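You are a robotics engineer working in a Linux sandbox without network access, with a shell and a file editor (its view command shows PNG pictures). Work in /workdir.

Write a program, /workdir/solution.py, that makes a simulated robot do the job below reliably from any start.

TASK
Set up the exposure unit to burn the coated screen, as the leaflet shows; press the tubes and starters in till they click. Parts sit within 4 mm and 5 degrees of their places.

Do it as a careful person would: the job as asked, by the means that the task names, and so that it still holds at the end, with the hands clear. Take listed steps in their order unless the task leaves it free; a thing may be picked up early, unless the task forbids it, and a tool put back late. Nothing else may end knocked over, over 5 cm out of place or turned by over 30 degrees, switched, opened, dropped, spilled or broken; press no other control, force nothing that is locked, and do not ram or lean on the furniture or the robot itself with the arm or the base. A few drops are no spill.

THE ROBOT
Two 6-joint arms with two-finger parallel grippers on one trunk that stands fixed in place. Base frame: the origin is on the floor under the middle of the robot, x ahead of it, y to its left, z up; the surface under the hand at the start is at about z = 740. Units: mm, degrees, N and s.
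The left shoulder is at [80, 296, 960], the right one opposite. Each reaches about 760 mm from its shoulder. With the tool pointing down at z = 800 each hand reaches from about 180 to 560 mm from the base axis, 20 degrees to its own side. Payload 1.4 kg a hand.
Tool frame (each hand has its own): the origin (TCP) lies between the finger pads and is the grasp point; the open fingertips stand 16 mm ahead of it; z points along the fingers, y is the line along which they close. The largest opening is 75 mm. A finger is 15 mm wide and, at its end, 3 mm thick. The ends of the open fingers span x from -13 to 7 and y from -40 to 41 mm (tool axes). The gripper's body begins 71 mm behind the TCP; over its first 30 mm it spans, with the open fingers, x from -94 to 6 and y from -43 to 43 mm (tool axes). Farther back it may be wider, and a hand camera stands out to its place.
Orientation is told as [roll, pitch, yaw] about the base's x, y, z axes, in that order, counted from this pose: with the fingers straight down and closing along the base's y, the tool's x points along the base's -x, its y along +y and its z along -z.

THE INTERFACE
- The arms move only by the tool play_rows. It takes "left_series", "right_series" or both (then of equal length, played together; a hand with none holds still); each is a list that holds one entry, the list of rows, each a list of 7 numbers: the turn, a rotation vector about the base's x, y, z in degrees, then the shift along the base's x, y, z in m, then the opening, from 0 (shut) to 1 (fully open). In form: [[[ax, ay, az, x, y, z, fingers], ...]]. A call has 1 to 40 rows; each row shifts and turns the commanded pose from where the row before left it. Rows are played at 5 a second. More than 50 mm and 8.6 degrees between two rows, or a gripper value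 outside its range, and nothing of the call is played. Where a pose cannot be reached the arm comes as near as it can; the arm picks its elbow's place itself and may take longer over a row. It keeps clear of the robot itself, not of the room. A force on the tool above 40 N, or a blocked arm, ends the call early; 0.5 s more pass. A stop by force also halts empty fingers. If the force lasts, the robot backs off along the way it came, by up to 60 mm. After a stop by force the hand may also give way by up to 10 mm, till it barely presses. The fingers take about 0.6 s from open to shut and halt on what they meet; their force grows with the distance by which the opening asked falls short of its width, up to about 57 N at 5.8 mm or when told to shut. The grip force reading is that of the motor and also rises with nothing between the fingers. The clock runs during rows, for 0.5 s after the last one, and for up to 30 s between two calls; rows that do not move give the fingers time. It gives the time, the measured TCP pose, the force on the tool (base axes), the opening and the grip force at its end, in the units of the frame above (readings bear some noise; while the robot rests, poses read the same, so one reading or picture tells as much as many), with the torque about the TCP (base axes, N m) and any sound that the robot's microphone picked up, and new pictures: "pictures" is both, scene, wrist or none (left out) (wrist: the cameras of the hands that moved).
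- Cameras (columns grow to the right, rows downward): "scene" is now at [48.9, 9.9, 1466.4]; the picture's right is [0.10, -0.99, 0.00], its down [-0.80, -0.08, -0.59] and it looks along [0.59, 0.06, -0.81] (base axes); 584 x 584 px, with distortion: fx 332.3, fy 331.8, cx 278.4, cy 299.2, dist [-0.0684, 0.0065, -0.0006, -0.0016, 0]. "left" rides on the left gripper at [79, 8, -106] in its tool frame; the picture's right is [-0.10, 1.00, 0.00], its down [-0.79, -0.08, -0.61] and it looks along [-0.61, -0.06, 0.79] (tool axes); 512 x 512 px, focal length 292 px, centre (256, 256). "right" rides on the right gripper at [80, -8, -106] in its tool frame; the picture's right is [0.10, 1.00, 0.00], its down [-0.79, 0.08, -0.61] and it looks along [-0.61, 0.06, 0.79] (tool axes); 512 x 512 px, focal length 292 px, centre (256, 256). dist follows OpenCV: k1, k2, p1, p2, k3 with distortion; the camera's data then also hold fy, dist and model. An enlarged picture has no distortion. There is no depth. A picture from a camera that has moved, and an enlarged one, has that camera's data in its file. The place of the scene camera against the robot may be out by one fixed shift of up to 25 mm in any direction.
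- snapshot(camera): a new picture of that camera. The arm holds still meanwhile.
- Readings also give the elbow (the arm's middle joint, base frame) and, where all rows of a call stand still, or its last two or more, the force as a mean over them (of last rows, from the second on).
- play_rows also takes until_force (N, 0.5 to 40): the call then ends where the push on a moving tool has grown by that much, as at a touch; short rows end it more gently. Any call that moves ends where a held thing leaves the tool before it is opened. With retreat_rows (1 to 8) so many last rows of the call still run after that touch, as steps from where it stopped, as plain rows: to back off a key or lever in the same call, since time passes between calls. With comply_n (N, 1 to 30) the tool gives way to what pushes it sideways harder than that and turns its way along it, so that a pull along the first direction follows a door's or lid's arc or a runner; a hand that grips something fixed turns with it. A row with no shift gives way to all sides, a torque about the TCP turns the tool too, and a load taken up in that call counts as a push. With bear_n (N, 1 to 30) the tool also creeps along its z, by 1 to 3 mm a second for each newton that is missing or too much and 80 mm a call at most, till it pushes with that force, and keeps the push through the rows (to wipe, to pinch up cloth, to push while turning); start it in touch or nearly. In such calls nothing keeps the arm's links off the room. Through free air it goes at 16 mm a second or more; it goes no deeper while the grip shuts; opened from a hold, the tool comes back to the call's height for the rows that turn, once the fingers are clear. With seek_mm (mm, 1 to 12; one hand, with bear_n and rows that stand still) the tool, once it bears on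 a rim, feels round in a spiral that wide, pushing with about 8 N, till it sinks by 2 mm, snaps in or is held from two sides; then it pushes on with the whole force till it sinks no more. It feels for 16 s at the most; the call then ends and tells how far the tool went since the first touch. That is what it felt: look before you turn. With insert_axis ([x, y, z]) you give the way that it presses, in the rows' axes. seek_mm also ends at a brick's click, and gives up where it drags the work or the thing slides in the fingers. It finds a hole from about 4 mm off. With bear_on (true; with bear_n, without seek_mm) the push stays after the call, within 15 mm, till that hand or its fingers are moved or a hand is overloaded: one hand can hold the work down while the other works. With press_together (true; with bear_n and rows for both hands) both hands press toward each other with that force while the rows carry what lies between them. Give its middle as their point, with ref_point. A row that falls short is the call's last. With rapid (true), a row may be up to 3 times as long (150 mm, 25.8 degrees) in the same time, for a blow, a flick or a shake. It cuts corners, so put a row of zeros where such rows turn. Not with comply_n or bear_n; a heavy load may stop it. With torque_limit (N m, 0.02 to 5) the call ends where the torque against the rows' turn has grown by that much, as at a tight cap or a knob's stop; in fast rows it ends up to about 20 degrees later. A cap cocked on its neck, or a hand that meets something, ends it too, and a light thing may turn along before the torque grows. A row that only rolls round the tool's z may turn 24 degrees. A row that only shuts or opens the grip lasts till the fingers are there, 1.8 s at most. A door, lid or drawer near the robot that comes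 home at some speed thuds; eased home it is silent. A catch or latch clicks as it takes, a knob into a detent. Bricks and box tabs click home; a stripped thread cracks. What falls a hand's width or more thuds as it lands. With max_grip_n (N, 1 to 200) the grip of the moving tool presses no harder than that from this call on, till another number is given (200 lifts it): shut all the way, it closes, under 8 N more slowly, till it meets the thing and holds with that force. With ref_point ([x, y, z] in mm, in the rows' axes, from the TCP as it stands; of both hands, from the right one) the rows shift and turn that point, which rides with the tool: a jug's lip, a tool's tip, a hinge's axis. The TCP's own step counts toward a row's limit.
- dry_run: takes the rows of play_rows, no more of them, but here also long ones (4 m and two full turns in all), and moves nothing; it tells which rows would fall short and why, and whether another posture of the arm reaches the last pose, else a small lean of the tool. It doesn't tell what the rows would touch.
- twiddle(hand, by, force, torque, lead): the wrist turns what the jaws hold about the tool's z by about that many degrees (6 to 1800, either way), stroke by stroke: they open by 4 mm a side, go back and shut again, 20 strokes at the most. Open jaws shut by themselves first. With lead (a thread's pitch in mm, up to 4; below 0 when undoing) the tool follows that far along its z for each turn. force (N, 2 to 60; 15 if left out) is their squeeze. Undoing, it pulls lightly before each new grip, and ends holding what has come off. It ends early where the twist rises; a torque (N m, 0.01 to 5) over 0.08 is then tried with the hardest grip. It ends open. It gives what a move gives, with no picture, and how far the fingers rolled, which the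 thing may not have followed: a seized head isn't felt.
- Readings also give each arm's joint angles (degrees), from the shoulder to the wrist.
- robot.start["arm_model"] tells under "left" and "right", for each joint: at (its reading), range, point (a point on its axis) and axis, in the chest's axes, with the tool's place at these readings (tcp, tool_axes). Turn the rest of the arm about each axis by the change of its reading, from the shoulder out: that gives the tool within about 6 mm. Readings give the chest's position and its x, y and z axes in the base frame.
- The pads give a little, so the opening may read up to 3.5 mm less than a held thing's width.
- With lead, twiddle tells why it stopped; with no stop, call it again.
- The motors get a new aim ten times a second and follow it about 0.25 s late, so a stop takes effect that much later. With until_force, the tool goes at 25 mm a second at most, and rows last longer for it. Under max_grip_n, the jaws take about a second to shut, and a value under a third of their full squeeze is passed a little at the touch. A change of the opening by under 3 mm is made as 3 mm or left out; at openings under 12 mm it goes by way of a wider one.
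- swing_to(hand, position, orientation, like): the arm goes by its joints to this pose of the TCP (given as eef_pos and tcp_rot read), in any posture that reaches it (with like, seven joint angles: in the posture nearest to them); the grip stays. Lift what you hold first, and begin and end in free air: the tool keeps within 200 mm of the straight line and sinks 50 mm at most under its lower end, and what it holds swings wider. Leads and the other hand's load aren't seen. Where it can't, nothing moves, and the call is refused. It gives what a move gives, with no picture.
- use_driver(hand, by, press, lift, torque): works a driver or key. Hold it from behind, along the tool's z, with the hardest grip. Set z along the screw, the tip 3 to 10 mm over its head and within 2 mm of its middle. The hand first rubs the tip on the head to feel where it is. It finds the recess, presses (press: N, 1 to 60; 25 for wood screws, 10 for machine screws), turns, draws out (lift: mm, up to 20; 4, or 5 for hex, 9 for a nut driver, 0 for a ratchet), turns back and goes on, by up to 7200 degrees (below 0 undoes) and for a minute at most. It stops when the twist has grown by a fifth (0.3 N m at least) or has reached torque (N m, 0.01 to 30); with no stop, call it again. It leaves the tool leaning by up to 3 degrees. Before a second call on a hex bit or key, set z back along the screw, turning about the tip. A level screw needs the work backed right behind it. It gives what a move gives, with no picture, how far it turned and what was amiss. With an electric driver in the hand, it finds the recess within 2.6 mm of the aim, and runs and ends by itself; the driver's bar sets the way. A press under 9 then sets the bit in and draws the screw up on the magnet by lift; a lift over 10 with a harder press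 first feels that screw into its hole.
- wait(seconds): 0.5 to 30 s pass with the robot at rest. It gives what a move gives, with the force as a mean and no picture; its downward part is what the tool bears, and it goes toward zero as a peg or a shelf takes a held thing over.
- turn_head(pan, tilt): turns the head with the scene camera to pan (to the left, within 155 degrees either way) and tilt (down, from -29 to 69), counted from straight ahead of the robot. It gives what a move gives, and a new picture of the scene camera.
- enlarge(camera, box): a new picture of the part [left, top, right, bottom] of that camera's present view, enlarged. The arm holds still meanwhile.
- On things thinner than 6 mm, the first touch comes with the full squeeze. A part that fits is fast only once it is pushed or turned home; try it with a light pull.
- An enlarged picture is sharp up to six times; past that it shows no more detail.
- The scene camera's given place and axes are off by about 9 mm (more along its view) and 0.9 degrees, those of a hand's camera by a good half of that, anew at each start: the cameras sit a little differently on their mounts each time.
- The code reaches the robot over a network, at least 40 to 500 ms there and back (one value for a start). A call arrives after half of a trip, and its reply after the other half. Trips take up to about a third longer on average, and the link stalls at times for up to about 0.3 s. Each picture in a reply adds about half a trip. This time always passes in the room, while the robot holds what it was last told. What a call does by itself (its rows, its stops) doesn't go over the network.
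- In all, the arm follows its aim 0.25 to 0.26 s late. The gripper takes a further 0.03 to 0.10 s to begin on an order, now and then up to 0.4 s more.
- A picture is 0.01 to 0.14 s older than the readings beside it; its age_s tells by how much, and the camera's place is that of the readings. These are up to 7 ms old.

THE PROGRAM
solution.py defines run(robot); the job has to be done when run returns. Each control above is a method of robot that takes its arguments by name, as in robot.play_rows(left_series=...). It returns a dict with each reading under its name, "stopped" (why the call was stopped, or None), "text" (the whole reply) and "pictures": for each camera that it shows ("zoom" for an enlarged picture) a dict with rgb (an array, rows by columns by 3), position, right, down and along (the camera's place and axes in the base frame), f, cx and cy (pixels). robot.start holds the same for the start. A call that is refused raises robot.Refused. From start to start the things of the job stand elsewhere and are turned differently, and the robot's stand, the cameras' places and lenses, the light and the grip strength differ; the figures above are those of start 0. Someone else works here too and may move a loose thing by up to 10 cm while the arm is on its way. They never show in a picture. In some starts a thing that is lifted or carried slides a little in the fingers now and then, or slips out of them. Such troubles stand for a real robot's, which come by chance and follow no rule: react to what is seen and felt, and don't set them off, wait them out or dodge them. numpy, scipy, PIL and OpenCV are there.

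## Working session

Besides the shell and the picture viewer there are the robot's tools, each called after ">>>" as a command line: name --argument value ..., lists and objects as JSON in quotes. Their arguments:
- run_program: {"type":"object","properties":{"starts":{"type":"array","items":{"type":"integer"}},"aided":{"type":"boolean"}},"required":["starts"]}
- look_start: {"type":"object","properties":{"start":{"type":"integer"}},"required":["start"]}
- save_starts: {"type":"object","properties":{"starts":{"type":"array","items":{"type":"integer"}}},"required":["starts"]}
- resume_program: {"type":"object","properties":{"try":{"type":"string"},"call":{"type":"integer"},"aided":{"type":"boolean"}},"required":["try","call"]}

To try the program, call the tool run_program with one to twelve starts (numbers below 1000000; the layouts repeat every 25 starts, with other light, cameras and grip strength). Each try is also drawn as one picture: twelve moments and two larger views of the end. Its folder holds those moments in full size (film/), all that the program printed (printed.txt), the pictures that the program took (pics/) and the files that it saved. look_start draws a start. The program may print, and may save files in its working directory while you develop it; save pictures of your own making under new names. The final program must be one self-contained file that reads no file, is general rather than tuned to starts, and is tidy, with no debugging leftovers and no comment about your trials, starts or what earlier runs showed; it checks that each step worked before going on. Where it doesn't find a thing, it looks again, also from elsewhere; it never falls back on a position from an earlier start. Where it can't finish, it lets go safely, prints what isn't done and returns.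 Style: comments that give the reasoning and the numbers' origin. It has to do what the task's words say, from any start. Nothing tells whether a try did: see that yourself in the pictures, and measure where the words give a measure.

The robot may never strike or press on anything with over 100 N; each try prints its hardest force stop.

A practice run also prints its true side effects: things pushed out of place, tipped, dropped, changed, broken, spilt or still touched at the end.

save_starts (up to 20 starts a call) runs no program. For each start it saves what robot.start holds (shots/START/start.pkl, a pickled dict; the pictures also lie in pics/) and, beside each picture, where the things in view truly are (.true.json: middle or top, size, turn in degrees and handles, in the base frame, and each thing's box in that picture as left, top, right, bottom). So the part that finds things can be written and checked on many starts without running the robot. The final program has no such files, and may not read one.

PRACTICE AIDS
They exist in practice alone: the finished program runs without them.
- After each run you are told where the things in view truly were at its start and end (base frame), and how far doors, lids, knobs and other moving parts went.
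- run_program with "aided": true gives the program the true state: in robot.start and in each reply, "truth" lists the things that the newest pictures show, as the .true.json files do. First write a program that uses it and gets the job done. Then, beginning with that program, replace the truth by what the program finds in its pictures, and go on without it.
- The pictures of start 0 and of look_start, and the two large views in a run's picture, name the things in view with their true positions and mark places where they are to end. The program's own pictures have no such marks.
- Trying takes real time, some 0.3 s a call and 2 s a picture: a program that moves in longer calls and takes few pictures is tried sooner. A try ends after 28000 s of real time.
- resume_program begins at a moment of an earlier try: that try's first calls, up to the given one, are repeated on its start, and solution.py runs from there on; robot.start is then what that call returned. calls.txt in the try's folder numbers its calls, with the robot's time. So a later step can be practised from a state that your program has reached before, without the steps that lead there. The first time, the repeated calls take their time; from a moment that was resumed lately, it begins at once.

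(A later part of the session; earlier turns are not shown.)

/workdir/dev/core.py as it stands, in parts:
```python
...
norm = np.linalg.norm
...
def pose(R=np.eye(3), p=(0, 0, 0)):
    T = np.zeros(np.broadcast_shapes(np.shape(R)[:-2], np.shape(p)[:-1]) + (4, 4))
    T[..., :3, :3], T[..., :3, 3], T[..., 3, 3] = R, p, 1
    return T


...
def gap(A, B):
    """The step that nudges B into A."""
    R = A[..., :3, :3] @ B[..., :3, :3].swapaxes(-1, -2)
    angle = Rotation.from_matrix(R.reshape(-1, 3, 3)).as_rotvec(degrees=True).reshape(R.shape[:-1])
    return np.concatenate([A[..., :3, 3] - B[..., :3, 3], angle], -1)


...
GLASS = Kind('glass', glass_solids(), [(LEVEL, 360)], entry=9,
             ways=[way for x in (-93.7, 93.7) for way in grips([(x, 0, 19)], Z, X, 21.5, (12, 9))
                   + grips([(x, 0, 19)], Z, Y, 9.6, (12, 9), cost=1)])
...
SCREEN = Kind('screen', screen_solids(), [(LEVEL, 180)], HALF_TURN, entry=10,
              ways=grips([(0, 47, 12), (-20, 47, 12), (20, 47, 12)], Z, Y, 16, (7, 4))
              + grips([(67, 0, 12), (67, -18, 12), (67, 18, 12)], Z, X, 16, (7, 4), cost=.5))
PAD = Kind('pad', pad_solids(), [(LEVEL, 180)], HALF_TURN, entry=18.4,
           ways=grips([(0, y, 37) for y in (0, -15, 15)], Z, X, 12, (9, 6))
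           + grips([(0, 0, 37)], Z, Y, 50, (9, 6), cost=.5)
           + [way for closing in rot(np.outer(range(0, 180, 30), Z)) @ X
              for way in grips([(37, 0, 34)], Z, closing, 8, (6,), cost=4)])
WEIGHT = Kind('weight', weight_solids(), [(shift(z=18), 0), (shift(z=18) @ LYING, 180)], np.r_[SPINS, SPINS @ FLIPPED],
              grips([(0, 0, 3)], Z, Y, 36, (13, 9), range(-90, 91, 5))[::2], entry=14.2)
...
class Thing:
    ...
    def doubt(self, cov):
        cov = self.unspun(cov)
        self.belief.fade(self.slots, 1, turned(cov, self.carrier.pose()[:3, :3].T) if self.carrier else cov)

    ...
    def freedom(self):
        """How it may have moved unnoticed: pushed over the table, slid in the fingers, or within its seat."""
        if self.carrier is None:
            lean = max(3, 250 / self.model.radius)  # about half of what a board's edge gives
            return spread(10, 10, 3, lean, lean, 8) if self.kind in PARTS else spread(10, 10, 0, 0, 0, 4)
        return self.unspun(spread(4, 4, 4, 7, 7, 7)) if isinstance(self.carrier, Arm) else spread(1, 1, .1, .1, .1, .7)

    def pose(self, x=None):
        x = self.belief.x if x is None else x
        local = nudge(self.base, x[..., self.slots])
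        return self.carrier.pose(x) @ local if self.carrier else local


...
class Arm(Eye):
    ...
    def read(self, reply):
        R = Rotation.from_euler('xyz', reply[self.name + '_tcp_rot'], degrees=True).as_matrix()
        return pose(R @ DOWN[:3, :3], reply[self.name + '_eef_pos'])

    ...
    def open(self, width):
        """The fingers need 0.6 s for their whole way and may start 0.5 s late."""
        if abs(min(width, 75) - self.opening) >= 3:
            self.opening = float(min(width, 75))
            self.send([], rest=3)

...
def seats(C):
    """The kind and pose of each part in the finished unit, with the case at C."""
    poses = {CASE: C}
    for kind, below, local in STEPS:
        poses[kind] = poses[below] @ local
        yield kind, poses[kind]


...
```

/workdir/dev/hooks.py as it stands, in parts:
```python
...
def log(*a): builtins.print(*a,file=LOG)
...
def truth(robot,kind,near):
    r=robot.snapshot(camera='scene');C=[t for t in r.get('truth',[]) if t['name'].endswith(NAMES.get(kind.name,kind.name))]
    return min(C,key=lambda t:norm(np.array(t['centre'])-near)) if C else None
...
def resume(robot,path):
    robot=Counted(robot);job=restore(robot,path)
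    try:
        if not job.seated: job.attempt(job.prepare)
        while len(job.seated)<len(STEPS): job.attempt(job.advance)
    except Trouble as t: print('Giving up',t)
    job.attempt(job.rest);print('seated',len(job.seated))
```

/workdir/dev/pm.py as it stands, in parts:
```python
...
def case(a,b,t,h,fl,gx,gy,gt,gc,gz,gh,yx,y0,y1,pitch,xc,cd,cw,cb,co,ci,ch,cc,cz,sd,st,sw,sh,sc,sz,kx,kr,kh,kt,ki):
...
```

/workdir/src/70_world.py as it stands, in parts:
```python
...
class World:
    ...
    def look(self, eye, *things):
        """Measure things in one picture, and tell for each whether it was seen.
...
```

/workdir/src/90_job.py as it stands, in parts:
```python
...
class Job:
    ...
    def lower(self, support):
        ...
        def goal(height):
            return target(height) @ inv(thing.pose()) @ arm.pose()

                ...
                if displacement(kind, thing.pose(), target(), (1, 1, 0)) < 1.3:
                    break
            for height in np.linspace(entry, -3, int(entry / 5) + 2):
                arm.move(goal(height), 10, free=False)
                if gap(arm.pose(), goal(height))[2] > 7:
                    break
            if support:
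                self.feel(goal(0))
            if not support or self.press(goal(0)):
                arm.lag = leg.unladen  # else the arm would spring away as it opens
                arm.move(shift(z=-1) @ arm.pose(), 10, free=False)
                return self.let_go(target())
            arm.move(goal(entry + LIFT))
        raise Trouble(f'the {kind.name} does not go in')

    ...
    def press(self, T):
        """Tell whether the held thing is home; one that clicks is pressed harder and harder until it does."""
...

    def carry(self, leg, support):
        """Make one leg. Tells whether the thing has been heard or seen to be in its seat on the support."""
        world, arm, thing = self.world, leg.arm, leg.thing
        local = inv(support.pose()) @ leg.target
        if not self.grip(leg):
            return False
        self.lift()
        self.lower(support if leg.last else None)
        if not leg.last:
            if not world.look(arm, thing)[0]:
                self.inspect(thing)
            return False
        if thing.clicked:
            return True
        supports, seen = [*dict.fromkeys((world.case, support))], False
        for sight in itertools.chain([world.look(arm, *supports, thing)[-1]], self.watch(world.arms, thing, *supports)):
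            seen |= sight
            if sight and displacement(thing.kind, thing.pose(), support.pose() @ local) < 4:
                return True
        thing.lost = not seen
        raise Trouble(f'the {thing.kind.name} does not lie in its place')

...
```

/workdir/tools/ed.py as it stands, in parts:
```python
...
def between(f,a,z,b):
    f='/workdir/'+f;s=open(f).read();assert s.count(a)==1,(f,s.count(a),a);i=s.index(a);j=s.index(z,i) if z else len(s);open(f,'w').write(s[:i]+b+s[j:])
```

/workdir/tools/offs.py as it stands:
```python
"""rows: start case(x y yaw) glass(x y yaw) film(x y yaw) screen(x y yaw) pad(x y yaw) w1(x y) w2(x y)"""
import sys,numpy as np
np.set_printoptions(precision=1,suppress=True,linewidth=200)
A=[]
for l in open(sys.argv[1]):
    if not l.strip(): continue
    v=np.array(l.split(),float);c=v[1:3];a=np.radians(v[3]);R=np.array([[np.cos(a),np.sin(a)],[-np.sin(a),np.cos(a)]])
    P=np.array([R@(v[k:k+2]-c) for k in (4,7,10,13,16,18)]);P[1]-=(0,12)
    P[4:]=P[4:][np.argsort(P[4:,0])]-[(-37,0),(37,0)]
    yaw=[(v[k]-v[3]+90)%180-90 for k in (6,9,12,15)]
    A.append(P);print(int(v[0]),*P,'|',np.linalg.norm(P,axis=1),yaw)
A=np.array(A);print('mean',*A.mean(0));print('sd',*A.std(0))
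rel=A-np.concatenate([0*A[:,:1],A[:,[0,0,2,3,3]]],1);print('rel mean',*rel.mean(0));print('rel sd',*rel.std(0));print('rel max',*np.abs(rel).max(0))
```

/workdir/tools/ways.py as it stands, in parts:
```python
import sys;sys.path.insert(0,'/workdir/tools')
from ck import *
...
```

```bash
cd /workdir && cat > /tmp/e.py <<'E'
import sys;sys.path.insert(0,"/workdir/tools");from ed import *
sub('src/90_job.py','''            if not support or self.press(goal(0)):
''','''            if not support or self.press(goal(0)):
                if support in self.seated:
                    self.centre(support, local)
''')
sub('src/90_job.py','''    def carry(self, leg, support):
''','''    def centre(self, support, local):
        """Slide the held thing within its seat, and with it what lies under it, to its place over the case.

        Glass, screen, pad and weights each have about 1 mm of play, which may add up to more than the 4 mm allowed.
        """
        world, arm, thing = self.world, self.leg.arm, self.leg.thing
        for _ in range(3):
            world.look(arm, world.case, support, thing)
            place = dict(seats(world.case.pose()))[support.kind] @ local
            way = gap(place, thing.pose()) * (1, 1, 0, 0, 0, 0)
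            if not 1.5 < norm(way) < 8:
                break
            self.slide(arm, way)
            support.doubt(support.freedom())

    def carry(self, leg, support):
''')
E
python /tmp/e.py && python tools/build.py && cat >> dev/hooks.py <<'E'

def offsets(job,tag):
    C=job.world.case.pose();N_=list(seats(C));R=C[:3,:3].T
    L=[(t,N_[k][1]) for k,t in enumerate(job.seated) if k>5]+([(job.leg.thing,N_[len(job.seated)][1])] if job.leg and len(job.seated)<12 else [])
    log('       offsets',tag,*[t.kind.name+str((R@(t.pose()-P)[:3,3]).round(1)) for t,P in L])
_slide=Job.slide
def slide(job,arm,way,*a):
    if job.seated and job.leg: offsets(job,'before')
    _slide(job,arm,way,*a)
    if job.seated and job.leg: offsets(job,'after')
Job.slide=slide
_centre=Job.centre
def centre(job,*a):
    offsets(job,'blind');_centre(job,*a);offsets(job,'centred')
Job.centre=centre
_rest=Job.rest
def rest(job,*a):
    offsets(job,'end');return _rest(job,*a)
Job.rest=rest
E
ls runs/065_start76/*.pkl; sed -n '/def learn(self, eye/,/def measure/p' src/70_world.py; sed -n '/def look/,/def measure/p' src/70_world.py | head -50
```

```text
2013 lines
runs/065_start76/ck_128.pkl
runs/065_start76/ck_158.pkl
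runs/065_start76/ck_2.pkl
runs/065_start76/ck_210.pkl
runs/065_start76/ck_261.pkl
runs/065_start76/ck_362.pkl
runs/065_start76/ck_388.pkl
runs/065_start76/ck_442.pkl
runs/065_start76/ck_471.pkl
runs/065_start76/ck_501.pkl
runs/065_start76/ck_528.pkl
runs/065_start76/ck_557.pkl
runs/065_start76/ck_62.pkl
runs/065_start76/ck_95.pkl
    def learn(self, eye, view, thing, fit):
        """The filter trusts a fit only as far as the model is true (0.15 mm) and edges are sharp (half a pixel)."""
        M, slopes = self.expect(eye, view, thing)
        distance = norm(M[:3, 3])
        error = np.hypot(.15, .5 * distance / view.f)
        noise = spread([error] * 3, [np.degrees(1.5 * error / thing.model.radius)] * 3)
        noise[:3, :3] += np.outer(M[:3, 3], M[:3, 3]) * (error / thing.model.radius) ** 2
        measured = slopes, noise, fit.info, fit.pull + fit.info @ gap(fit.M, M)
        if self.belief.surprise(*measured) > 20:  # more than the robot's errors explain, so the thing has moved
            if fit.score < sure(thing.model):
                return False
            thing.doubt(thing.freedom())
        self.belief.learn(*measured)
        return True

    def look(self, eye, *things):
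        """Measure things in one picture, and tell for each whether it was seen.

        Only the last one may have moved. The others are what it goes into, and it often hides them
        so far that a wide search would slide them along the one edge that is left.
        """
        view = eye.picture(np.vstack([apply(thing.pose(), thing.model.corners) for thing in things]), 15)
        return [self.measure(eye, view, thing, thing is things[-1]) for thing in things]

    def measure(self, eye, view, thing, wide):
    def look(self, eye, *things):
        """Measure things in one picture, and tell for each whether it was seen.

        Only the last one may have moved. The others are what it goes into, and it often hides them
        so far that a wide search would slide them along the one edge that is left.
        """
        view = eye.picture(np.vstack([apply(thing.pose(), thing.model.corners) for thing in things]), 15)
        return [self.measure(eye, view, thing, thing is things[-1]) for thing in things]

    def measure(self, eye, view, thing, wide):
```

```bash
cd /workdir && cat > dev/bias.py <<'E'
import sys;sys.path.insert(0,'/workdir/dev')
from hooks import *
import hooks
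def biased(way):
    f,c=Job.feel,Job.centre
    def feel(job,T):
        f(job,T)
        if job.leg.thing.kind in (GLASS,SCREEN,PAD): log('SHOVE');job.slide(job.leg.arm,np.r_[way,0,0,0,0.])
    def centre(job,*a):
        if job.leg.thing.kind in (PAD,WEIGHT): c(job,*a)
    Job.feel,Job.centre=feel,centre
E
cat > solution.py <<'E'
import sys;sys.path.insert(0,'/workdir/dev')
from bias import *
def run(robot):
    biased((3,-3));resume(robot,'/workdir/runs/065_start76/ck_362.pkl')
E
```

```text
(no output)
```

>>> resume_program --try "065_start76" --call 362

```text
start 76: the program ran to its end; ended at 1600 s after 607 calls; force stops 0; side effects: none; picture: runs/070_start76/film.png
truly, at the start (base frame, mm): exposure case middle [474.0, -16.0, 772.0], turned -16.0 degrees; glass plate middle [544.0, 308.0, 764.0], turned -88.0 degrees; film positive middle [579.0, -224.0, 755.0], turned 173.0 degrees; coated screen middle [363.0, 426.0, 759.0], turned 178.0 degrees; pressure pad middle [600.0, -438.0, 772.0], turned -148.0 degrees; steel weight middle [311.0, 208.0, 767.0], turned -141.0 degrees; steel weight middle [371.0, 179.0, 767.0], turned 159.0 degrees; lamp tube middle [337.0, -255.0, 761.0], turned -91.0 degrees; lamp starter middle [431.0, -274.0, 759.0], turned 68.0 degrees; lamp tube middle [385.0, -256.0, 761.0], turned -91.0 degrees; lamp starter middle [406.0, -557.0, 750.0], turned -82.0 degrees; lamp tube middle [508.0, -452.0, 757.0], turned 91.0 degrees; lamp starter middle [361.0, -458.0, 759.0], turned 14.0 degrees; lamp board middle [477.0, -322.0, 750.0], turned -91.0 degrees; glass board middle [469.0, 306.0, 744.0], turned -88.0 degrees
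truly, at the end (base frame, mm): exposure case middle [474.0, -16.0, 772.0], turned -16.0 degrees; glass plate middle [475.0, -15.0, 811.0], turned -16.0 degrees; film positive middle [478.0, -3.0, 806.0], turned -16.0 degrees; coated screen middle [476.0, -17.0, 811.0], turned -15.0 degrees; pressure pad middle [476.0, -17.0, 826.0], turned -15.0 degrees; steel weight middle [511.0, -27.0, 845.0], turned 159.0 degrees; steel weight middle [439.0, -8.0, 845.0], turned 173.0 degrees; lamp tube middle [439.0, -52.0, 768.0], turned 164.0 degrees; lamp starter middle [538.0, -79.0, 770.0], turned 24.0 degrees; lamp tube middle [463.0, 35.0, 768.0], turned 164.0 degrees; lamp tube middle [451.0, -9.0, 768.0], turned 164.0 degrees
Trying again: the glass does not go in
Trying again: the glass does not go in
Trying again: the glass does not go in
Trying again: the glass does not go in
seated 12
```

```bash
cd /workdir; grep -nE "SHOVE|offsets|home|>> carry|>> feel|!! lower" runs/070_start76/log.txt | cut -c1-200 | head -90
```

```text
5:>> carry Leg(left 5.2 last=True lean 10) case c362 20:44:47
54:>> feel . c385 20:45:23
57:SHOVE
58:       offsets before glass[-1.4  0.3  0.3]
68:       offsets after glass[ 0.3 -2.2  2.7]
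71:       home glass False [ 0.5 -2.2  2.7  0.5  0.8 -0.1]
92:>> feel . c401 20:45:45
94:SHOVE
95:       offsets before glass[ 0.5 -0.9  0.2]
105:       offsets after glass[ 0.7 -1.   6.3]
108:       home glass False [ 0.9 -1.   6.3  1.   2.3 -0. ]
126:>> feel . c415 20:46:02
129:SHOVE
130:       offsets before glass[-0.7  0.3  0.5]
140:       offsets after glass[ 0.3 -1.3  4.4]
143:       home glass False [ 0.5 -1.3  4.4  0.4  1.5  0. ]
146:!! lower Trouble('the glass does not go in') 
185:>> carry Leg(left 6.6 last=True lean 10) case c440 20:46:39
233:>> feel . c462 20:47:07
235:SHOVE
236:       offsets before glass[ 0.9 -0.1  0. ]
246:       offsets after glass[ 1.1 -0.2  6.1]
249:       home glass False [ 1.2 -0.3  6.1  0.9  1.9  0.1]
270:>> feel . c477 20:47:25
273:SHOVE
274:       offsets before glass[-1.3  0.7  0.7]
284:       offsets after glass[1.  0.3 3.5]
287:       home glass False [1.1 0.1 3.5 0.7 1.6 0.1]
311:>> feel . c494 20:47:47
313:SHOVE
314:       offsets before glass[ 0.9 -0.6  0.2]
324:       offsets after glass[ 1.  -1.4  4.1]
327:       home glass False [ 1.1 -1.6  4.1  0.8  1.9  0.1]
330:!! lower Trouble('the glass does not go in') 
368:>> carry Leg(left 8.2 last=True lean 10) case c517 20:48:24
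413:>> feel . c538 20:48:50
415:SHOVE
416:       offsets before glass[ 0.4 -0.3  0.4]
426:       offsets after glass[ 0.2 -1.1  5.1]
429:       home glass False [ 0.2 -1.3  5.1  1.1  2.  -0. ]
450:>> feel . c553 20:49:09
453:SHOVE
454:       offsets before glass[-0.9  1.4 -0.2]
464:       offsets after glass[0.9 0.3 3. ]
467:       home glass False [1.  0.  3.  0.2 1.4 0.1]
488:>> feel . c569 20:49:31
491:SHOVE
492:       offsets before glass[-1.  -0.1 -0.5]
502:       offsets after glass[-0.4 -0.9  4.9]
505:       home glass False [-0.4 -1.2  4.9  1.3  2.1  0.3]
508:!! lower Trouble('the glass does not go in') 
546:>> carry Leg(left 8.8 last=False lean 20) case c593 20:50:12
607:>> carry Leg(left 2.6 last=True lean 10) case c619 20:50:40
649:>> feel . c639 20:51:13
653:SHOVE
654:       offsets before glass[-1.  -0.3  0.1]
664:       offsets after glass[ 0.3 -1.2  3.8]
667:       home glass False [ 0.5 -1.3  3.8  0.5  1.8 -0.2]
685:>> feel . c655 20:51:36
688:SHOVE
689:       offsets before glass[-1.7  0.2  0. ]
699:       offsets after glass[-0.2 -2.3  3.5]
702:       home glass False [-0.  -2.3  3.5  0.5  1.1 -0. ]
720:>> feel . c670 20:51:55
723:SHOVE
724:       offsets before glass[-1.2 -1.1 -0.3]
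734:       offsets after glass[-0.4 -2.1  4.5]
737:       home glass False [-0.2 -2.2  4.5  0.8  2.1 -0.1]
740:!! lower Trouble('the glass does not go in') 
778:>> carry Leg(left 4.0 last=True lean 0) case c694 20:52:31
820:>> feel . c714 20:52:56
823:SHOVE
824:       offsets before glass[-0.2  1.9 -0.1]
834:       offsets after glass[ 0.7 -1.   2.9]
837:       home glass False [ 0.8 -1.1  2.9  0.5  1.7  0. ]
858:>> feel . c730 20:53:16
861:SHOVE
862:       offsets before glass[-0.3  2.6 -0.1]
872:       offsets after glass[ 1.6 -0.2  1.6]
875:       home glass True [ 1.6 -0.3  1.6  0.2  0.6  0.3]
895:>> carry Leg(right 10.8 last=False lean 10) glass c742 20:53:34
955:>> carry Leg(right 4.5 last=True lean 20) glass c768 20:54:07
1002:>> feel . c789 20:54:36
1010:       home film True [-4.1  0.8  1.3  0.   0.9 -1.5]
1031:>> carry Leg(left 3.7 last=True lean 20) glass c798 20:54:55
1077:>> feel . c820 20:55:24
1089:SHOVE
1090:       offsets before glass[ 0.1 -0.6  0.1] film[ 0.1 -0.6  0.1] screen[-2.9 -4.2 11.6]
1100:       offsets after glass[ 0.1 -0.6  0.1] film[ 0.1 -0.6  0.1] screen[ 2.7 -8.2 17.8]
1103:       home screen False [ 2.7 -7.6 17.6 -1.7 -2.  -5.2]
```

```bash
cd /workdir && sed -n 1,100p runs/070_start76/log.txt | cut -c1-200 | grep -v "^       miss" | sed -n 22,75p
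```

```text
    l c374 t659 at [541.  403.  802.1] lag [ 4.4 -1.5 15.6] [ 0.1 -2.5  1.1 -0.6 -1.1 -0.2] sp18 F [13.  3. -4.] w 9.6
  look3 left glass True sc [0.71, 0.71] n 599 innov [ 0.5  0.5 -0.4 -0.   0.1  0. ] moved [ 0.4  0.4 -0.4 -0.   0.1  0. ]
<< lift None
>> lower case c375 20:45:06
    l c376 t667 at [377.6  21.4 856.9] lag [ 9.4 -6.1  8.7] [-0.1 -1.3  0.1 -2.1  0.8  0. ] sp70 F [-1. -0. -3.] w 9.6
  look4 left case True sc [0.65] n 636 innov [ 0.8  0.1  0.3 -0.1  0.  -0. ] moved [ 0.1 -0.  -0.  -0.   0.  -0. ]
  look4 left glass True sc [0.89] n 592 innov [ 0.2 -0.7  0.2  0.   0.1 -0. ] moved [ 0.1 -0.3  0.1  0.   0.  -0. ]
    l c378 t669 at [388.3  18.6 843.4] lag [ 8.8 -6.8  8.9] [-0.4 -1.3  0.1 -2.1  1.2  0. ] sp70 F [-6.  5. -3.] w 9.6
  look5 left case True sc [0.67] n 719 innov [ 0.  -1.1 -0.2 -0.1 -0.  -0.1] moved [ 0.1 -0.  -0.  -0.   0.  -0. ]
  look5 left glass True sc [0.89] n 596 innov [-0.9 -1.5 -0.7  0.   0.1 -0.1] moved [-0.3 -0.5 -0.2  0.   0.  -0. ]
    l c380 t671 at [386.8  18.4 838. ] lag [ 9.7 -7.3 10.1] [-0.3 -1.9  0.7 -2.9  1.1 -0.1] sp70 F [-5.  5. -3.] w 9.6
       displacement 1.3 (1, 1, 0)
    l c381 t672 at [386.2  18.1 832.7] lag [11.1 -7.4 13.2] [-0.2 -2.   0.3 -2.5  1.  -0.2] sp74 F [ 2. -2. -3.] w 9.6
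       displacement 1.4 (1, 1, 0)
    l c382 t673 at [386.9  18.8 832.4] lag [11.8 -8.1 13.5] [-0.2 -2.   0.2 -2.7  0.9 -0.1] sp74 F [-0.  0. -4.] w 9.6
       displacement 1.3 (1, 1, 0)
    l c383 t674 at [388.5  17.3 831.5] lag [10.8 -7.4 12.2] [-0.2 -1.9  0.3 -2.5  0.9  0. ] sp74 F [ 1. -0. -3.] w 9.6
    l c384 t676 at [388.9  16.9 828.3] lag [10.5 -7.1  9.5] [-0.2 -1.4  0.2 -2.5  1.   0.1] sp76 F [ 2. -1. -2.] w 9.6
    l c385 t677 at [389.5  17.2 826.9] lag [10.  -7.5  4.9] [-0.2 -1.   0.5 -3.1  0.8  0.1] sp77 F [-2. -0. -0.] w 9.6
>> feel . c385 20:45:23
    l c386 t679 at [386.4  18.5 822. ] lag [ 5.6 -5.1  9.9] [-0.2 -1.3 -0.1 -0.8  0.5  0.8] sp76 F [-2.  1. -4.] w 9.6
<< feel None
SHOVE
       offsets before glass[-1.4  0.3  0.3]
>> slide left . c386 20:45:26
    l c387 t680 at [386.8  17.5 821.7] lag [11.6 -7.4 13.8] [-0.  -1.8 -0.2 -2.   0.7  0.1] sp77 F [ 3. -3. -4.] w 9.6
    l c388 t681 at [388.3  17.1 823.5] lag [12.8 -8.9 12.1] [-0.1 -1.5 -0.3 -2.4  0.9  0.3] sp74 F [-3.  2. -4.] w 9.6
    l c389 t682 at [388.2  16.7 823.6] lag [ 14.  -10.1  12.1] [-0.2 -1.4 -0.5 -2.6  0.9  0.4] sp73 F [-2.  2. -4.] w 9.6
    l c390 t684 at [388.   15.8 824.8] lag [ 15.5 -10.4  10.9] [-0.1 -1.3 -0.5 -3.   1.   0.5] sp71 F [ 5. -3. -3.] w 9.6
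    l c391 t685 at [388.7  16.6 825.2] lag [ 16.3 -11.5  10.6] [-0.1 -1.2 -0.5 -3.4  1.   0.5] sp70 F [-7.  4. -3.] w 9.6
    l c392 t686 at [387.8  15.8 825.5] lag [12.9 -7.5 13.2] [ 0.  -2.   0.3 -2.7  0.8  0. ] sp70 F [ 0.  2. -4.] w 9.6
<< slide None
       offsets after glass[ 0.3 -2.2  2.7]
>> press . c392 20:45:34
<< press False
       home glass False [ 0.5 -2.2  2.7  0.5  0.8 -0.1]
    l c393 t687 at [387.8  16.8 849.1] lag [11.1 -6.5 16.5] [-0.1 -1.9 -0.6 -1.4  0.9 -0. ] sp70 F [ 2. -2. -4.] w 9.6
  look6 left case True sc [0.68] n 733 innov [ 0.2 -0.2  0.4 -0.1 -0.  -0.1] moved [ 0. -0.  0. -0.  0. -0.]
  look6 left glass True sc [0.9] n 603 innov [0.3 0.4 0.  0.  0.  0.1] moved [0.1 0.1 0.  0.  0.  0. ]
    l c395 t689 at [387.1  19.  846.4] lag [11.8 -7.7 13.3] [-0.1 -1.3 -1.  -1.5  0.8  0.1] sp72 F [ 2. -3. -3.] w 9.6
  look7 left case True sc [0.68] n 708 innov [ 1.   0.7  0.1 -0.   0.   0.1] moved [ 0. -0. -0.  0. -0. -0.]
  look7 left glass True sc [0.89] n 588 innov [ 0.6 -0.2  0.2 -0.   0.1  0.1] moved [ 0.1 -0.   0.  -0.   0.   0. ]
    l c397 t691 at [388.9  17.4 843.7] lag [11.  -6.7  8.9] [-0.  -0.8 -0.7 -1.7  0.8  0.1] sp71 F [ 1. -2. -2.] w 9.6
       displacement 1.7 (1, 1, 0)
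    l c398 t692 at [387.8  18.4 834.8] lag [11.3 -6.8  9.8] [-0.  -1.  -0.8 -1.6  0.7  0. ] sp73 F [ 2. -2. -2.] w 9.6
       displacement 0.1 (1, 1, 0)
    l c399 t693 at [388.   17.6 830.5] lag [11.2 -6.   9.6] [ 0.1 -1.2 -0.4 -1.8  0.7 -0. ] sp74 F [-1.  0. -4.] w 9.6
    l c400 t694 at [388.1  18.1 825. ] lag [11.1 -6.5  9.1] [ 0.  -1.1 -0.4 -1.9  0.7  0. ] sp75 F [-1.  1. -1.] w 9.6
    l c401 t696 at [388.2  17.5 821.4] lag [11.1 -6.   6.7] [ 0.1 -0.9 -0.1 -2.3  0.6 -0. ] sp76 F [ 1. -1. -1.] w 9.6
>> feel . c401 20:45:45
<< feel None
SHOVE
       offsets before glass[ 0.5 -0.9  0.2]
>> slide left . c401 20:45:45
```

```bash
cd /workdir && awk '/>> carry Leg.* screen/{f=1} f' runs/070_start76/log.txt | awk '/SHOVE/{g=1} /<< let_go/{g=0} />> centre/{g=1} g' | grep -v "^       miss" | sed 's/glass\[.*film\[[^]]*\]//' | cut -c1-170 | head -120; tail -3 runs/070_start76/log.txt | cut -c1-250; grep "offsets end" runs/070_start76/log.txt
```

```text
SHOVE
       offsets before  screen[ 1.8 -0.4  0.3] pad[ 1.4  1.  -0. ]
>> slide right . c878 20:57:00
    r c879 t1468 at [470.8 -19.5 853.7] lag [0.8 2.3 0.1] [ 0.1  0.   0.1 -0.6  0.2  0. ] sp81 F [6. 3. 2.] w 11.2
    r c880 t1469 at [471.9 -21.1 853.2] lag [2.8 0.8 0.6] [-0.2  0.3 -0.4 -0.2  0.4  0.4] sp81 F [-2. -2. -1.] w 11.2
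    r c881 t1470 at [473.9 -21.8 853.2] lag [2.8 0.1 0.6] [-0.2  0.2 -0.4 -0.1  0.3  0.6] sp80 F [-4. -2. -0.] w 11.2
    r c882 t1471 at [473.8 -21.8 853.2] lag [ 2.8 -0.6  0.6] [-0.3  0.2 -0.4  0.   0.4  0.7] sp80 F [-4. -2. -0.] w 11.2
    r c883 t1472 at [473.8 -21.8 853.2] lag [ 2.9 -1.4  0.6] [-0.4  0.1 -0.3  0.   0.5  0.9] sp80 F [-3. -2. -1.] w 11.2
    r c884 t1473 at [473.8 -21.3 853.9] lag [0.9 1.7 0.2] [ 0.1 -0.1  0.3 -0.8  0.2  0.2] sp80 F [4. 3. 2.] w 11.2
<< slide None
       offsets after  screen[ 1.8 -0.4  0.3] pad[4.8 0.4 1. ]
>> press . c884 20:57:09
<< press True
       home pad True [ 3.   0.9  0.7  0.6 -0.   0.2]
       offsets blind  screen[ 1.8 -0.4  0.3] pad[4.8 0.4 1. ]
>> centre screen . c884 20:57:09
  look82 right case True sc [0.6] n 254 innov [ 0.9 -0.6 -0.5  0.1  0.1 -0. ] moved [ 0. -0. -0.  0. -0.  0.]
  look82 right screen True sc [0.93] n 324 innov [ 0.8  0.9  0.6  0.2 -0.1 -0.2] moved [ 0.3  0.4  0.1  0.1 -0.  -0.1]
  look82 right pad True sc [0.81] n 310 innov [-0.1  0.3 -0.6 -0.   0.   0. ] moved [-0.   0.1 -0.2 -0.  -0.   0. ]
       offsets before  screen[1.9 0.1 0.4] pad[3.6 0.6 0.9]
>> slide right . c885 20:57:11
    r c886 t1476 at [473.3 -20.6 853.4] lag [1.4 1.5 1.4] [-0.  -0.2  0.3 -0.8  0.3  0. ] sp80 F [1. 0. 1.] w 11.2
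    r c887 t1477 at [472.3 -20.5 854. ] lag [-0.8  1.1  0.8] [ 0.1 -0.3  0.4 -0.4  0.2 -0.2] sp83 F [2. 1. 0.] w 11.2
    r c888 t1478 at [471.7 -20.  854.4] lag [-2.5  0.2  0.4] [ 0.1 -0.4  0.7 -0.3 -0.  -0.6] sp84 F [3. 1. 1.] w 11.2
    r c889 t1479 at [470.6 -20.  854.3] lag [-3.  -0.8  0.5] [ 0.1 -0.8  1.2 -0.6  0.  -0.3] sp85 F [2. 0. 1.] w 11.2
    r c890 t1480 at [469.5 -20.7 854.5] lag [-2.5 -1.   0.3] [ 0.  -0.3  0.4  0.3  0.1 -0.1] sp88 F [-2. -1.  1.] w 11.2
    r c891 t1481 at [469.6 -20.3 854.7] lag [0.7 1.8 0.7] [ 0.1 -0.1  0.2 -0.6  0.3  0.2] sp88 F [2. 1. 2.] w 11.2
<< slide None
       offsets after  screen[1.9 0.1 0.4] pad[-0.   1.2  1.8]
  look83 right case True sc [0.51] n 300 innov [-1.   1.2 -0.5  0.1 -0.   0.2] moved [-0.  0. -0. -0.  0. -0.]
  look83 right screen True sc [0.93] n 320 innov [-0.3  1.2  0.5  0.1 -0.1 -0.1] moved [-0.2  1.1  0.1  0.  -0.  -0. ]
  look83 right pad True sc [0.8, 0.81] n 312 innov [-0.1 -0.1 -0.4 -0.1  0.3  0.3] moved [ 0.  -0.  -0.1  0.   0.   0. ]
<< centre None
       offsets centred  screen[1.5 1.  0.5] pad[1.  0.7 1.7]
    r c893 t1483 at [470.  -21.2 854.3] lag [ 1.3 -2.  -3.7] [-0.2  0.5  0.  -0.2 -0.1 -0. ] sp88 F [3. 2. 2.] w 11.2
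>> let_go . c893 20:57:25
    r c894 t1485 at [470.2 -22.1 853.4] lag [ 1.1 -1.1 -2.8] [-0.2  0.4 -0.1 -0.2 -0.  -0. ] sp88 F [-2. -1. -0.] w 22.0
    r c895 t1486 at [466.7 -28.7 863.4] lag [ 3.4 -0.4  7.1] [-0.3 -0.6 -0.5  0.3  0.  -0. ] sp86 F [ 0.  1. -2.] w 22.0
    r c896 t1487 at [466.2 -35.2 894.8] lag [ 1.5 -1.5  4.7] [-0.3 -0.5 -0.1  0.1  0.2  0.1] sp79 F [ 1.  0. -1.] w 22.0
>> centre pad . c920 20:58:05
  look90 left case True sc [0.65] n 524 innov [-0.  -0.3 -0.   0.   0.   0. ] moved [ 0. -0. -0. -0.  0. -0.]
  look90 left pad True sc [0.9] n 141 innov [-0.3 -0.5 -0.2  0.  -0.1  0.3] moved [-0.1 -0.2 -0.  -0.  -0.   0.1]
  look90 left weight True sc [0.81] n 73 innov [-0.2 -0.3  0.1  0.1  0.1 -0. ] moved [-0.  -0.1  0.   0.   0.   0. ]
<< centre None
       offsets centred  screen[1.8 0.9 0.5] pad[1.5 0.5 0.5] weight[ 0.9 -0.4  0.7]
    l c922 t1529 at [443.5   0.  845.9] lag [ 0.   2.4 -6.9] [ 0.1  0.6  0.5 -0.6  0.2 -0.3] sp59 F [-4.  2.  1.] w 33.2
>> let_go . c922 20:58:09
    l c923 t1530 at [444.4  -1.4 843.7] lag [-0.9  3.8 -4.7] [ 0.2  0.1  0.9 -0.5  0.1 -0.3] sp58 F [ 0. -0.  1.] w 46.0
    l c924 t1532 at [440.    3.7 854.8] lag [1.5 1.5 4.3] [ 0.2 -0.6  0.   0.1  0.  -0.2] sp57 F [-1.  0. -1.] w 46.0
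    l c925 t1533 at [437.    6.1 884.8] lag [0.3 1.6 3.9] [ 0.1 -0.7  0.4 -0.   0.1 -0.1] sp51 F [-6.  6. -3.] w 46.0
>> centre pad . c948 20:58:44
  look97 right case True sc [0.71] n 474 innov [ 0.4 -0.2 -0.2  0.   0.3 -0.1] moved [ 0. -0. -0.  0.  0.  0.]
  look97 right pad True sc [0.85] n 300 innov [-0.1 -0.1  0.  -0.   0.1 -0. ] moved [-0. -0. -0. -0.  0. -0.]
  look97 right weight True sc [0.86] n 66 innov [-0.1 -0.2  0.3 -0.2  0.1  0. ] moved [-0.1 -0.   0.1 -0.   0.   0. ]
       offsets before  screen[1.7 0.9 0.5] pad[1.3 0.5 0.5] weight[1.3 0.2 0.5] weight[1.3 1.6 0.4]
>> slide right . c949 20:58:45
    r c950 t1574 at [511.2 -22.9 854.4] lag [8.5 3.6 9.7] [-0.  -0.5 -0.6 -1.4 -0.4  0.1] sp76 F [-1. -0. -1.] w 35.2
    r c951 t1575 at [511.1 -22.8 854.6] lag [6.7 2.3 9.5] [-0.  -0.8 -0.  -1.4 -0.5  0. ] sp77 F [ 2.  1. -2.] w 35.2
    r c952 t1576 at [511.2 -23.5 855. ] lag [4.7 1.7 9. ] [ 0.  -0.8  0.  -0.9 -0.5 -0.1] sp79 F [6. 3. 1.] w 35.2
    r c953 t1577 at [510.6 -23.  855. ] lag [3.3 0.6 9. ] [-0.  -0.9 -0.  -0.4 -0.5 -0.1] sp81 F [ 4.  2. -1.] w 35.2
    r c954 t1578 at [509.8 -23.1 854.9] lag [ 2.7 -0.3  9.1] [-0.1 -1.   0.  -0.1 -0.5 -0.1] sp82 F [ 2.  2. -1.] w 35.2
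    r c955 t1579 at [509.6 -21.8 854.6] lag [ 8.8  2.5 10.4] [-0.2 -0.5 -0.6 -1.2 -0.3  0.1] sp82 F [-7. -5. -2.] w 35.2
<< slide None
       offsets after  screen[1.7 0.9 0.5] pad[1.3 0.5 0.5] weight[1.3 0.2 0.5] weight[-0.2  2.4  0.8]
  look98 right case True sc [0.71] n 458 innov [ 0.1  0.5 -0.1  0.   0.1  0. ] moved [ 0.  0. -0.  0.  0.  0.]
  look98 right pad True sc [0.85] n 300 innov [ 0.1  0.2  0.2 -0.1 -0.1 -0. ] moved [ 0.1  0.2  0.  -0.  -0.  -0. ]
  look98 right weight True sc [0.78, 0.89] n 75 innov [ 0.3 -1.4  0.6  0.1  0.2  0. ] moved [ 0.  -0.2  0.1  0.1  0.1  0. ]
       offsets before  screen[1.7 0.9 0.5] pad[1.3 0.7 0.5] weight[1.3 0.4 0.5] weight[-0.1  1.9  0.9]
>> slide right . c956 20:58:59
    r c957 t1581 at [509.9 -21.8 854.5] lag [ 8.3  3.8 10.3] [-0.  -0.5 -0.6 -1.3 -0.5  0. ] sp82 F [-6. -3. -2.] w 35.2
    r c958 t1582 at [510.5 -22.8 854.9] lag [6.9 3.  9.8] [ 0.  -0.8  0.1 -1.7 -0.4  0.1] sp82 F [-1. -0. -2.] w 35.2
    r c959 t1584 at [510.5 -22.9 855.3] lag [5.4 2.4 9.4] [ 0.  -0.8 -0.  -1.1 -0.4  0.1] sp84 F [ 4.  2. -0.] w 35.2
    r c960 t1584 at [508.8 -22.6 855.4] lag [5.6 1.5 9.3] [-0.  -0.9  0.3 -1.4 -0.5  0.1] sp85 F [ 5.  4. -0.] w 35.2
    r c961 t1586 at [509.6 -23.6 854.8] lag [5.  1.6 9.9] [-0.  -1.1  0.4 -1.4 -0.4  0.1] sp84 F [ 2.  2. -1.] w 35.2
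    r c962 t1587 at [510.1 -23.1 854.8] lag [ 8.1  3.3 10.2] [-0.1 -0.6 -0.4 -1.4 -0.4  0.2] sp84 F [-3. -2. -2.] w 35.2
<< slide None
       offsets after  screen[1.7 0.9 0.5] pad[1.3 0.7 0.5] weight[1.3 0.4 0.5] weight[0.9 0.8 1. ]
  look99 right case True sc [0.71] n 466 innov [-0.1  0.2 -0.1 -0.   0.1 -0. ] moved [ 0.  0. -0.  0.  0.  0.]
  look99 right pad True sc [0.85] n 299 innov [ 0.5 -0.1 -0.2  0.  -0.1  0. ] moved [ 0.4 -0.1 -0.   0.  -0.   0. ]
  look99 right weight True sc [0.9] n 75 innov [-0.1 -0.2  0.1 -0.1  0.1  0. ] moved [-0. -0.  0. -0.  0.  0.]
<< centre None
       offsets centred  screen[1.7 0.9 0.5] pad[1.7 0.7 0.5] weight[1.7 0.4 0.5] weight[0.8 0.6 1.3]
    r c964 t1589 at [509.9 -23.  854.3] lag [-0.5 -0.1 -3. ] [ 0.   0.3  0.2 -0.3 -0.  -0.2] sp84 F [2. 3. 2.] w 35.2
>> let_go . c964 20:59:16
    r c965 t1591 at [510.  -23.1 854.2] lag [-0.6  0.  -2.9] [ 0.   0.1  0.4 -0.5  0.  -0.1] sp83 F [1. 1. 2.] w 46.0
    r c966 t1592 at [504.5 -26.  865.8] lag [-0.7  1.5  5.2] [ 0.2 -0.4 -0.5  0.7 -0.  -0.2] sp85 F [ 4.  2. -1.] w 46.0
    r c967 t1593 at [496.  -28.4 892.4] lag [-0.4  1.8  7.4] [ 0.2 -0.6 -0.6  0.8 -0.1 -0.4] sp83 F [-0. -1. -2.] w 46.0
>> rest 0 c968 20:59:20
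    r c969 t1599 at [ 299.2 -387.8 1204.6] lag [-2.4  2.4  2.7] [ 0.5 -0.1 -0.8  0.8 -0.4 -0.3] sp61 F [-0.  0. -1.] w 46.0
<< rest True
       offsets end glass[-0.  -0.2  0.3] film[ 0.  -0.2  0.3] screen[1.7 0.9 0.5] pad[1.4 0.7 0.5] weight[1.4 0.3 0.5] weight[1.4 0.9 0.4]
```

```bash
cd /workdir && cat > /tmp/e.py <<'E'
import sys;sys.path.insert(0,"/workdir/tools");from ed import *
sub('src/90_job.py','''                if support in self.seated:
''','''                if support and kind in (PAD, WEIGHT):
''')
between('src/90_job.py','    def centre(self, support, local):','    def carry(self, leg, support):','''    def centre(self, support, local):
        """Slide the held thing within its seat, and with it what lies under it, to its place over the case.

        Glass, screen, pad and weights each have about 1 mm of play both along and across, which at
        the top of the stack may add up to more than the 4 mm allowed.
        """
        world, arm, thing = self.world, self.leg.arm, self.leg.thing
        for _ in range(3):
            world.look(arm, world.case, support, thing)
            way = gap(dict(seats(world.case.pose()))[support.kind] @ local, thing.pose()) * (1, 1, 0, 0, 0, 0)
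            if not 2 < norm(way) < 8:  # farther off it is not in its seat at all, as the look after letting go will tell
                break
            self.slide(arm, way, 2)
            support.doubt(support.freedom())

''')
E
python /tmp/e.py && python tools/build.py && sed -i 's/np.r_\[way,0,0,0,0.\])/np.r_[way,0,0,0,0.],2.5)/; s/(GLASS,SCREEN,PAD)/(GLASS,SCREEN,PAD,WEIGHT)/' dev/bias.py && cat > solution.py <<'E'
import sys;sys.path.insert(0,'/workdir/dev')
from bias import *
def run(robot):
    biased((-3,3));resume(robot,'/workdir/runs/065_start76/ck_362.pkl')
E
```

```text
2013 lines
```

>>> resume_program --try "065_start76" --call 362

```text
start 76: the program ran to its end; ended at 1029 s after 248 calls; force stops 0; side effects: none; picture: runs/071_start76/film.png
truly, at the start (base frame, mm): exposure case middle [474.0, -16.0, 772.0], turned -16.0 degrees; glass plate middle [544.0, 308.0, 764.0], turned -88.0 degrees; film positive middle [579.0, -224.0, 755.0], turned 173.0 degrees; coated screen middle [363.0, 426.0, 759.0], turned 178.0 degrees; pressure pad middle [600.0, -438.0, 772.0], turned -148.0 degrees; steel weight middle [311.0, 208.0, 767.0], turned -141.0 degrees; steel weight middle [371.0, 179.0, 767.0], turned 159.0 degrees; lamp tube middle [337.0, -255.0, 761.0], turned -91.0 degrees; lamp starter middle [431.0, -274.0, 759.0], turned 68.0 degrees; lamp tube middle [385.0, -256.0, 761.0], turned -91.0 degrees; lamp starter middle [406.0, -557.0, 750.0], turned -82.0 degrees; lamp tube middle [508.0, -452.0, 757.0], turned 91.0 degrees; lamp starter middle [361.0, -458.0, 759.0], turned 14.0 degrees; lamp board middle [477.0, -322.0, 750.0], turned -91.0 degrees; glass board middle [469.0, 306.0, 744.0], turned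 -88.0 degrees
truly, at the end (base frame, mm): exposure case middle [474.0, -16.0, 772.0], turned -16.0 degrees; glass plate middle [474.0, -14.0, 811.0], turned -16.0 degrees; film positive middle [477.0, -2.0, 806.0], turned -16.0 degrees; coated screen middle [475.0, -17.0, 811.0], turned -15.0 degrees; pressure pad middle [474.0, -16.0, 826.0], turned -15.0 degrees; steel weight middle [510.0, -26.0, 845.0], turned 159.0 degrees; steel weight middle [439.0, -7.0, 845.0], turned 174.0 degrees; lamp tube middle [439.0, -52.0, 768.0], turned 164.0 degrees; lamp starter middle [538.0, -80.0, 770.0], turned 24.0 degrees; lamp tube middle [463.0, 35.0, 768.0], turned 164.0 degrees; lamp tube middle [451.0, -9.0, 768.0], turned 164.0 degrees
seated 12
```

```bash
cd /workdir && d=$(ls -d runs/07*_start76 | tail -1); echo $d; grep -E "SHOVE|offsets|home|>> carry|!! lower|>> centre" $d/log.txt | sed 's/film\[[^]]*\]//' | cut -c1-200 | head -70
```

```text
runs/071_start76
>> carry Leg(left 5.2 last=True lean 10) case c362 21:10:35
SHOVE
       offsets before glass[-0.7  0.1  0.5]
       offsets after glass[-1.1  0.7  6.8]
       home glass True [-0.8  0.7  6.8 -0.6 -3.2 -0.1]
>> carry Leg(right 10.8 last=False lean 10) glass c394 21:11:26
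>> carry Leg(right 4.5 last=True lean 20) glass c419 21:11:59
       home film True [-2.9 -1.1  0.4 -0.6  0.4 -1. ]
>> carry Leg(left 3.6 last=True lean 20) glass c448 21:12:43
SHOVE
       offsets before glass[-0.7  0.2  0.1]  screen[-0.5 -0.2  1.2]
       offsets after glass[-0.7  0.2  0.1]  screen[-0.5 -0.2  4.4]
       home screen True [ 0.3 -0.5  4.3 -1.3 -3.1 -0.2]
>> carry Leg(right 4.2 last=True lean 30) screen c482 21:13:32
SHOVE
       offsets before glass[-0.7  0.3  0.2]  screen[-0.5  0.4  0.2] pad[ 0.2 -2.1  0. ]
       offsets after glass[-0.7  0.3  0.2]  screen[-0.5  0.4  0.2] pad[-2.   1.7  0.6]
       home pad True [-1.4  1.3  0.4 -0.2  0.1  1.6]
       offsets blind glass[-0.7  0.3  0.2]  screen[-0.5  0.4  0.2] pad[-2.   1.7  0.6]
>> centre screen . c513 21:14:23
       offsets before glass[-0.7  0.3  0.2]  screen[-0.8  0.5  0.3] pad[-1.6  1.4  0.4]
       offsets after glass[-0.7  0.3  0.2]  screen[-0.8  0.5  0.3] pad[-0.9  1.4  0.9]
       offsets before glass[-0.7  0.3  0.2]  screen[-0.6  0.8  0.4] pad[-1.3  1.6  0.9]
       offsets after glass[-0.7  0.3  0.2]  screen[-0.6  0.8  0.4] pad[-0.1  1.2  1. ]
       offsets centred glass[-0.7  0.3  0.3]  screen[-0.6  1.3  0.5] pad[-0.3  1.3  1. ]
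>> carry Leg(left 1.6 last=True lean 20) pad c533 21:14:55
SHOVE
       offsets before glass[-0.7  0.3  0.3]  screen[-0.5  1.2  0.5] pad[-0.3  1.7  0.5] weight[-0.7  1.1  1.9]
       offsets after glass[-0.7  0.3  0.3]  screen[-0.5  1.2  0.5] pad[-0.3  1.7  0.5] weight[-3.4  2.7  1.2]
       home weight True [-3.1  1.6  0.7 -0.9 -1.8  0.5]
       offsets blind glass[-0.7  0.3  0.3]  screen[-0.5  1.2  0.5] pad[-0.3  1.7  0.5] weight[-3.4  2.7  1.2]
>> centre pad . c561 21:15:43
       offsets before glass[-0.7  0.3  0.3]  screen[-0.6  1.3  0.4] pad[-0.8  1.8  0.4] weight[-3.3  2.5  1.6]
       offsets after glass[-0.7  0.3  0.3]  screen[-0.6  1.3  0.4] pad[-0.8  1.8  0.4] weight[-0.2  0.1  1.3]
       offsets centred glass[-0.7  0.3  0.3]  screen[-0.6  1.3  0.4] pad[-0.7  1.1  0.4] weight[-0.5  0.6  1.1]
>> carry Leg(right 3.1 last=True lean 30) pad c574 21:16:07
SHOVE
       offsets before glass[-0.7  0.3  0.3]  screen[-0.6  1.3  0.4] pad[-0.6  1.   0.4] weight[-0.6  0.7  0.4] weight[0.6 1.  0.2]
       offsets after glass[-0.7  0.3  0.3]  screen[-0.6  1.3  0.4] pad[-0.6  1.   0.4] weight[-0.6  0.7  0.4] weight[0.2 1.7 0.6]
       home weight True [ 0.9  0.5  0.3  0.4 -0.9 -0.6]
       offsets blind glass[-0.7  0.3  0.3]  screen[-0.6  1.3  0.4] pad[-0.6  1.   0.4] weight[-0.6  0.7  0.4] weight[0.2 1.7 0.6]
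>> centre pad . c603 21:16:48
       offsets centred glass[-0.7  0.3  0.3]  screen[-0.6  1.3  0.5] pad[-0.8  1.   0.4] weight[-0.7  0.8  0.5] weight[0.4 1.  0.5]
       offsets end glass[-0.7  0.3  0.3]  screen[-0.6  1.3  0.4] pad[-0.6  1.1  0.4] weight[-0.6  0.9  0.4] weight[-0.6  1.3  0.3]
```

```bash
cd /workdir && cp dev/full.py solution.py && cat solution.py
python - <<'E'
import re
s=open('/workdir/tools/offs.py').read()
s=s.replace("P[1]-=(0,12)","P-=[(0,1),(0,13),(0,-1),(0,-1),(0,-1),(0,-1)]").replace("np.linalg.norm(P,axis=1),yaw)","np.linalg.norm(P,axis=1),np.array(yaw))")
open('/workdir/tools/offs.py','w').write(s)
E
python tools/offs.py v/069.txt
```

```text
import sys
sys.path.insert(0,'/workdir/dev')
from hooks import *
def run(robot):
    core.run(Counted(robot))
89 [0.5 0.9] [1.7 1. ] [0. 1.] [ 0.7 -0.2] [0.6 0.4] [0.1 0.4] | [1.1 2.  1.  0.7 0.7 0.4] [0. 1. 0. 0.]
90 [-1.1 -0.2] [ 0.1 -0.8] [-1.7 -1.3] [-0.8 -0.1] [-1.5  1. ] [-2.3 -0.6] | [1.2 0.8 2.1 0.8 1.8 2.4] [ 0.  0.  0. -1.]
91 [-0.9  1. ] [-0.5  1. ] [-1.  1.] [-2.   2.1] [-2.9  3.4] [-2.   0.8] | [1.4 1.1 1.4 2.9 4.5 2.1] [ 0.  0.  0. -1.]
92 [ 0.1 -0. ] [-0.6  0.1] [1.  0.9] [1.1 1.9] [2.  2.7] [2.3 1.9] | [0.1 0.6 1.3 2.2 3.3 3. ] [0. 0. 0. 0.]
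93 [ 1.  -0.9] [ 2.2 -0.8] [2.1 0.1] [3.  1.2] [2.9 0.6] [3.  1.8] | [1.4 2.3 2.1 3.2 3.  3.5] [0. 1. 0. 1.]
94 [ 0. -1.] [ 0.  -1.3] [-0.1 -2.2] [ 1.5 -3.8] [ 1.1 -4. ] [ 0.5 -4.1] | [1.  1.3 2.2 4.1 4.2 4.2] [0. 0. 0. 0.]
95 [-0.6  0.3] [-1.1  0.4] [-0.9  1.4] [0. 1.] [0.2 0.8] [0.7 0.9] | [0.6 1.1 1.7 1.  0.8 1.1] [0. 1. 0. 0.]
96 [ 1.  -0.9] [ 2.4 -0.9] [1.1 0.1] [1.1 0.1] [ 0.1 -0.9] [ 0.1 -0.1] | [1.4 2.5 1.1 1.1 0.9 0.1] [0. 0. 0. 0.]
97 [0.4 0.4] [-0.1 -0.5] [0. 1.] [-1.7  0. ] [-2.3 -0.2] [-2.  -0.2] | [0.5 0.5 1.  1.7 2.3 2. ] [0. 0. 0. 0.]
98 [-0.9  1. ] [-0.3  1. ] [-1.   1.1] [-2.1 -0.9] [-2.2 -1. ] [-2.   0.2] | [1.4 1.1 1.5 2.3 2.4 2. ] [0. 0. 0. 0.]
99 [-1.2  1.6] [-0.3  0.9] [-1.9  1.7] [-3.4  3.3] [-3.4  4. ] [-3.7  4.8] | [2.  1.  2.5 4.8 5.3 6.1] [0. 0. 0. 0.]
85 [-0.  1.] [0.8 0. ] [0. 1.] [0. 0.] [ 0.  -1.6] [-1.   1.6] | [1.  0.8 1.  0.  1.6 1.9] [0. 1. 1. 2.]
mean [-0.1  0.3] [0.4 0. ] [-0.2  0.5] [-0.2  0.4] [-0.4  0.4] [-0.5  0.6]
sd [0.8 0.8] [1.1 0.8] [1.1 1.1] [1.8 1.7] [1.9 2.1] [1.9 2. ]
rel mean [-0.1  0.3] [ 0.5 -0.2] [-0.1  0.2] [-0.  -0.1] [-0.2  0. ] [-0.3  0.2]
rel sd [0.8 0.8] [0.7 0.4] [0.5 0.7] [1.  1.2] [0.5 0.9] [0.7 0.8]
rel max [1.2 1.6] [1.4 1. ] [1.1 1.2] [1.7 1.9] [1.  1.6] [1.5 1.6]
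```

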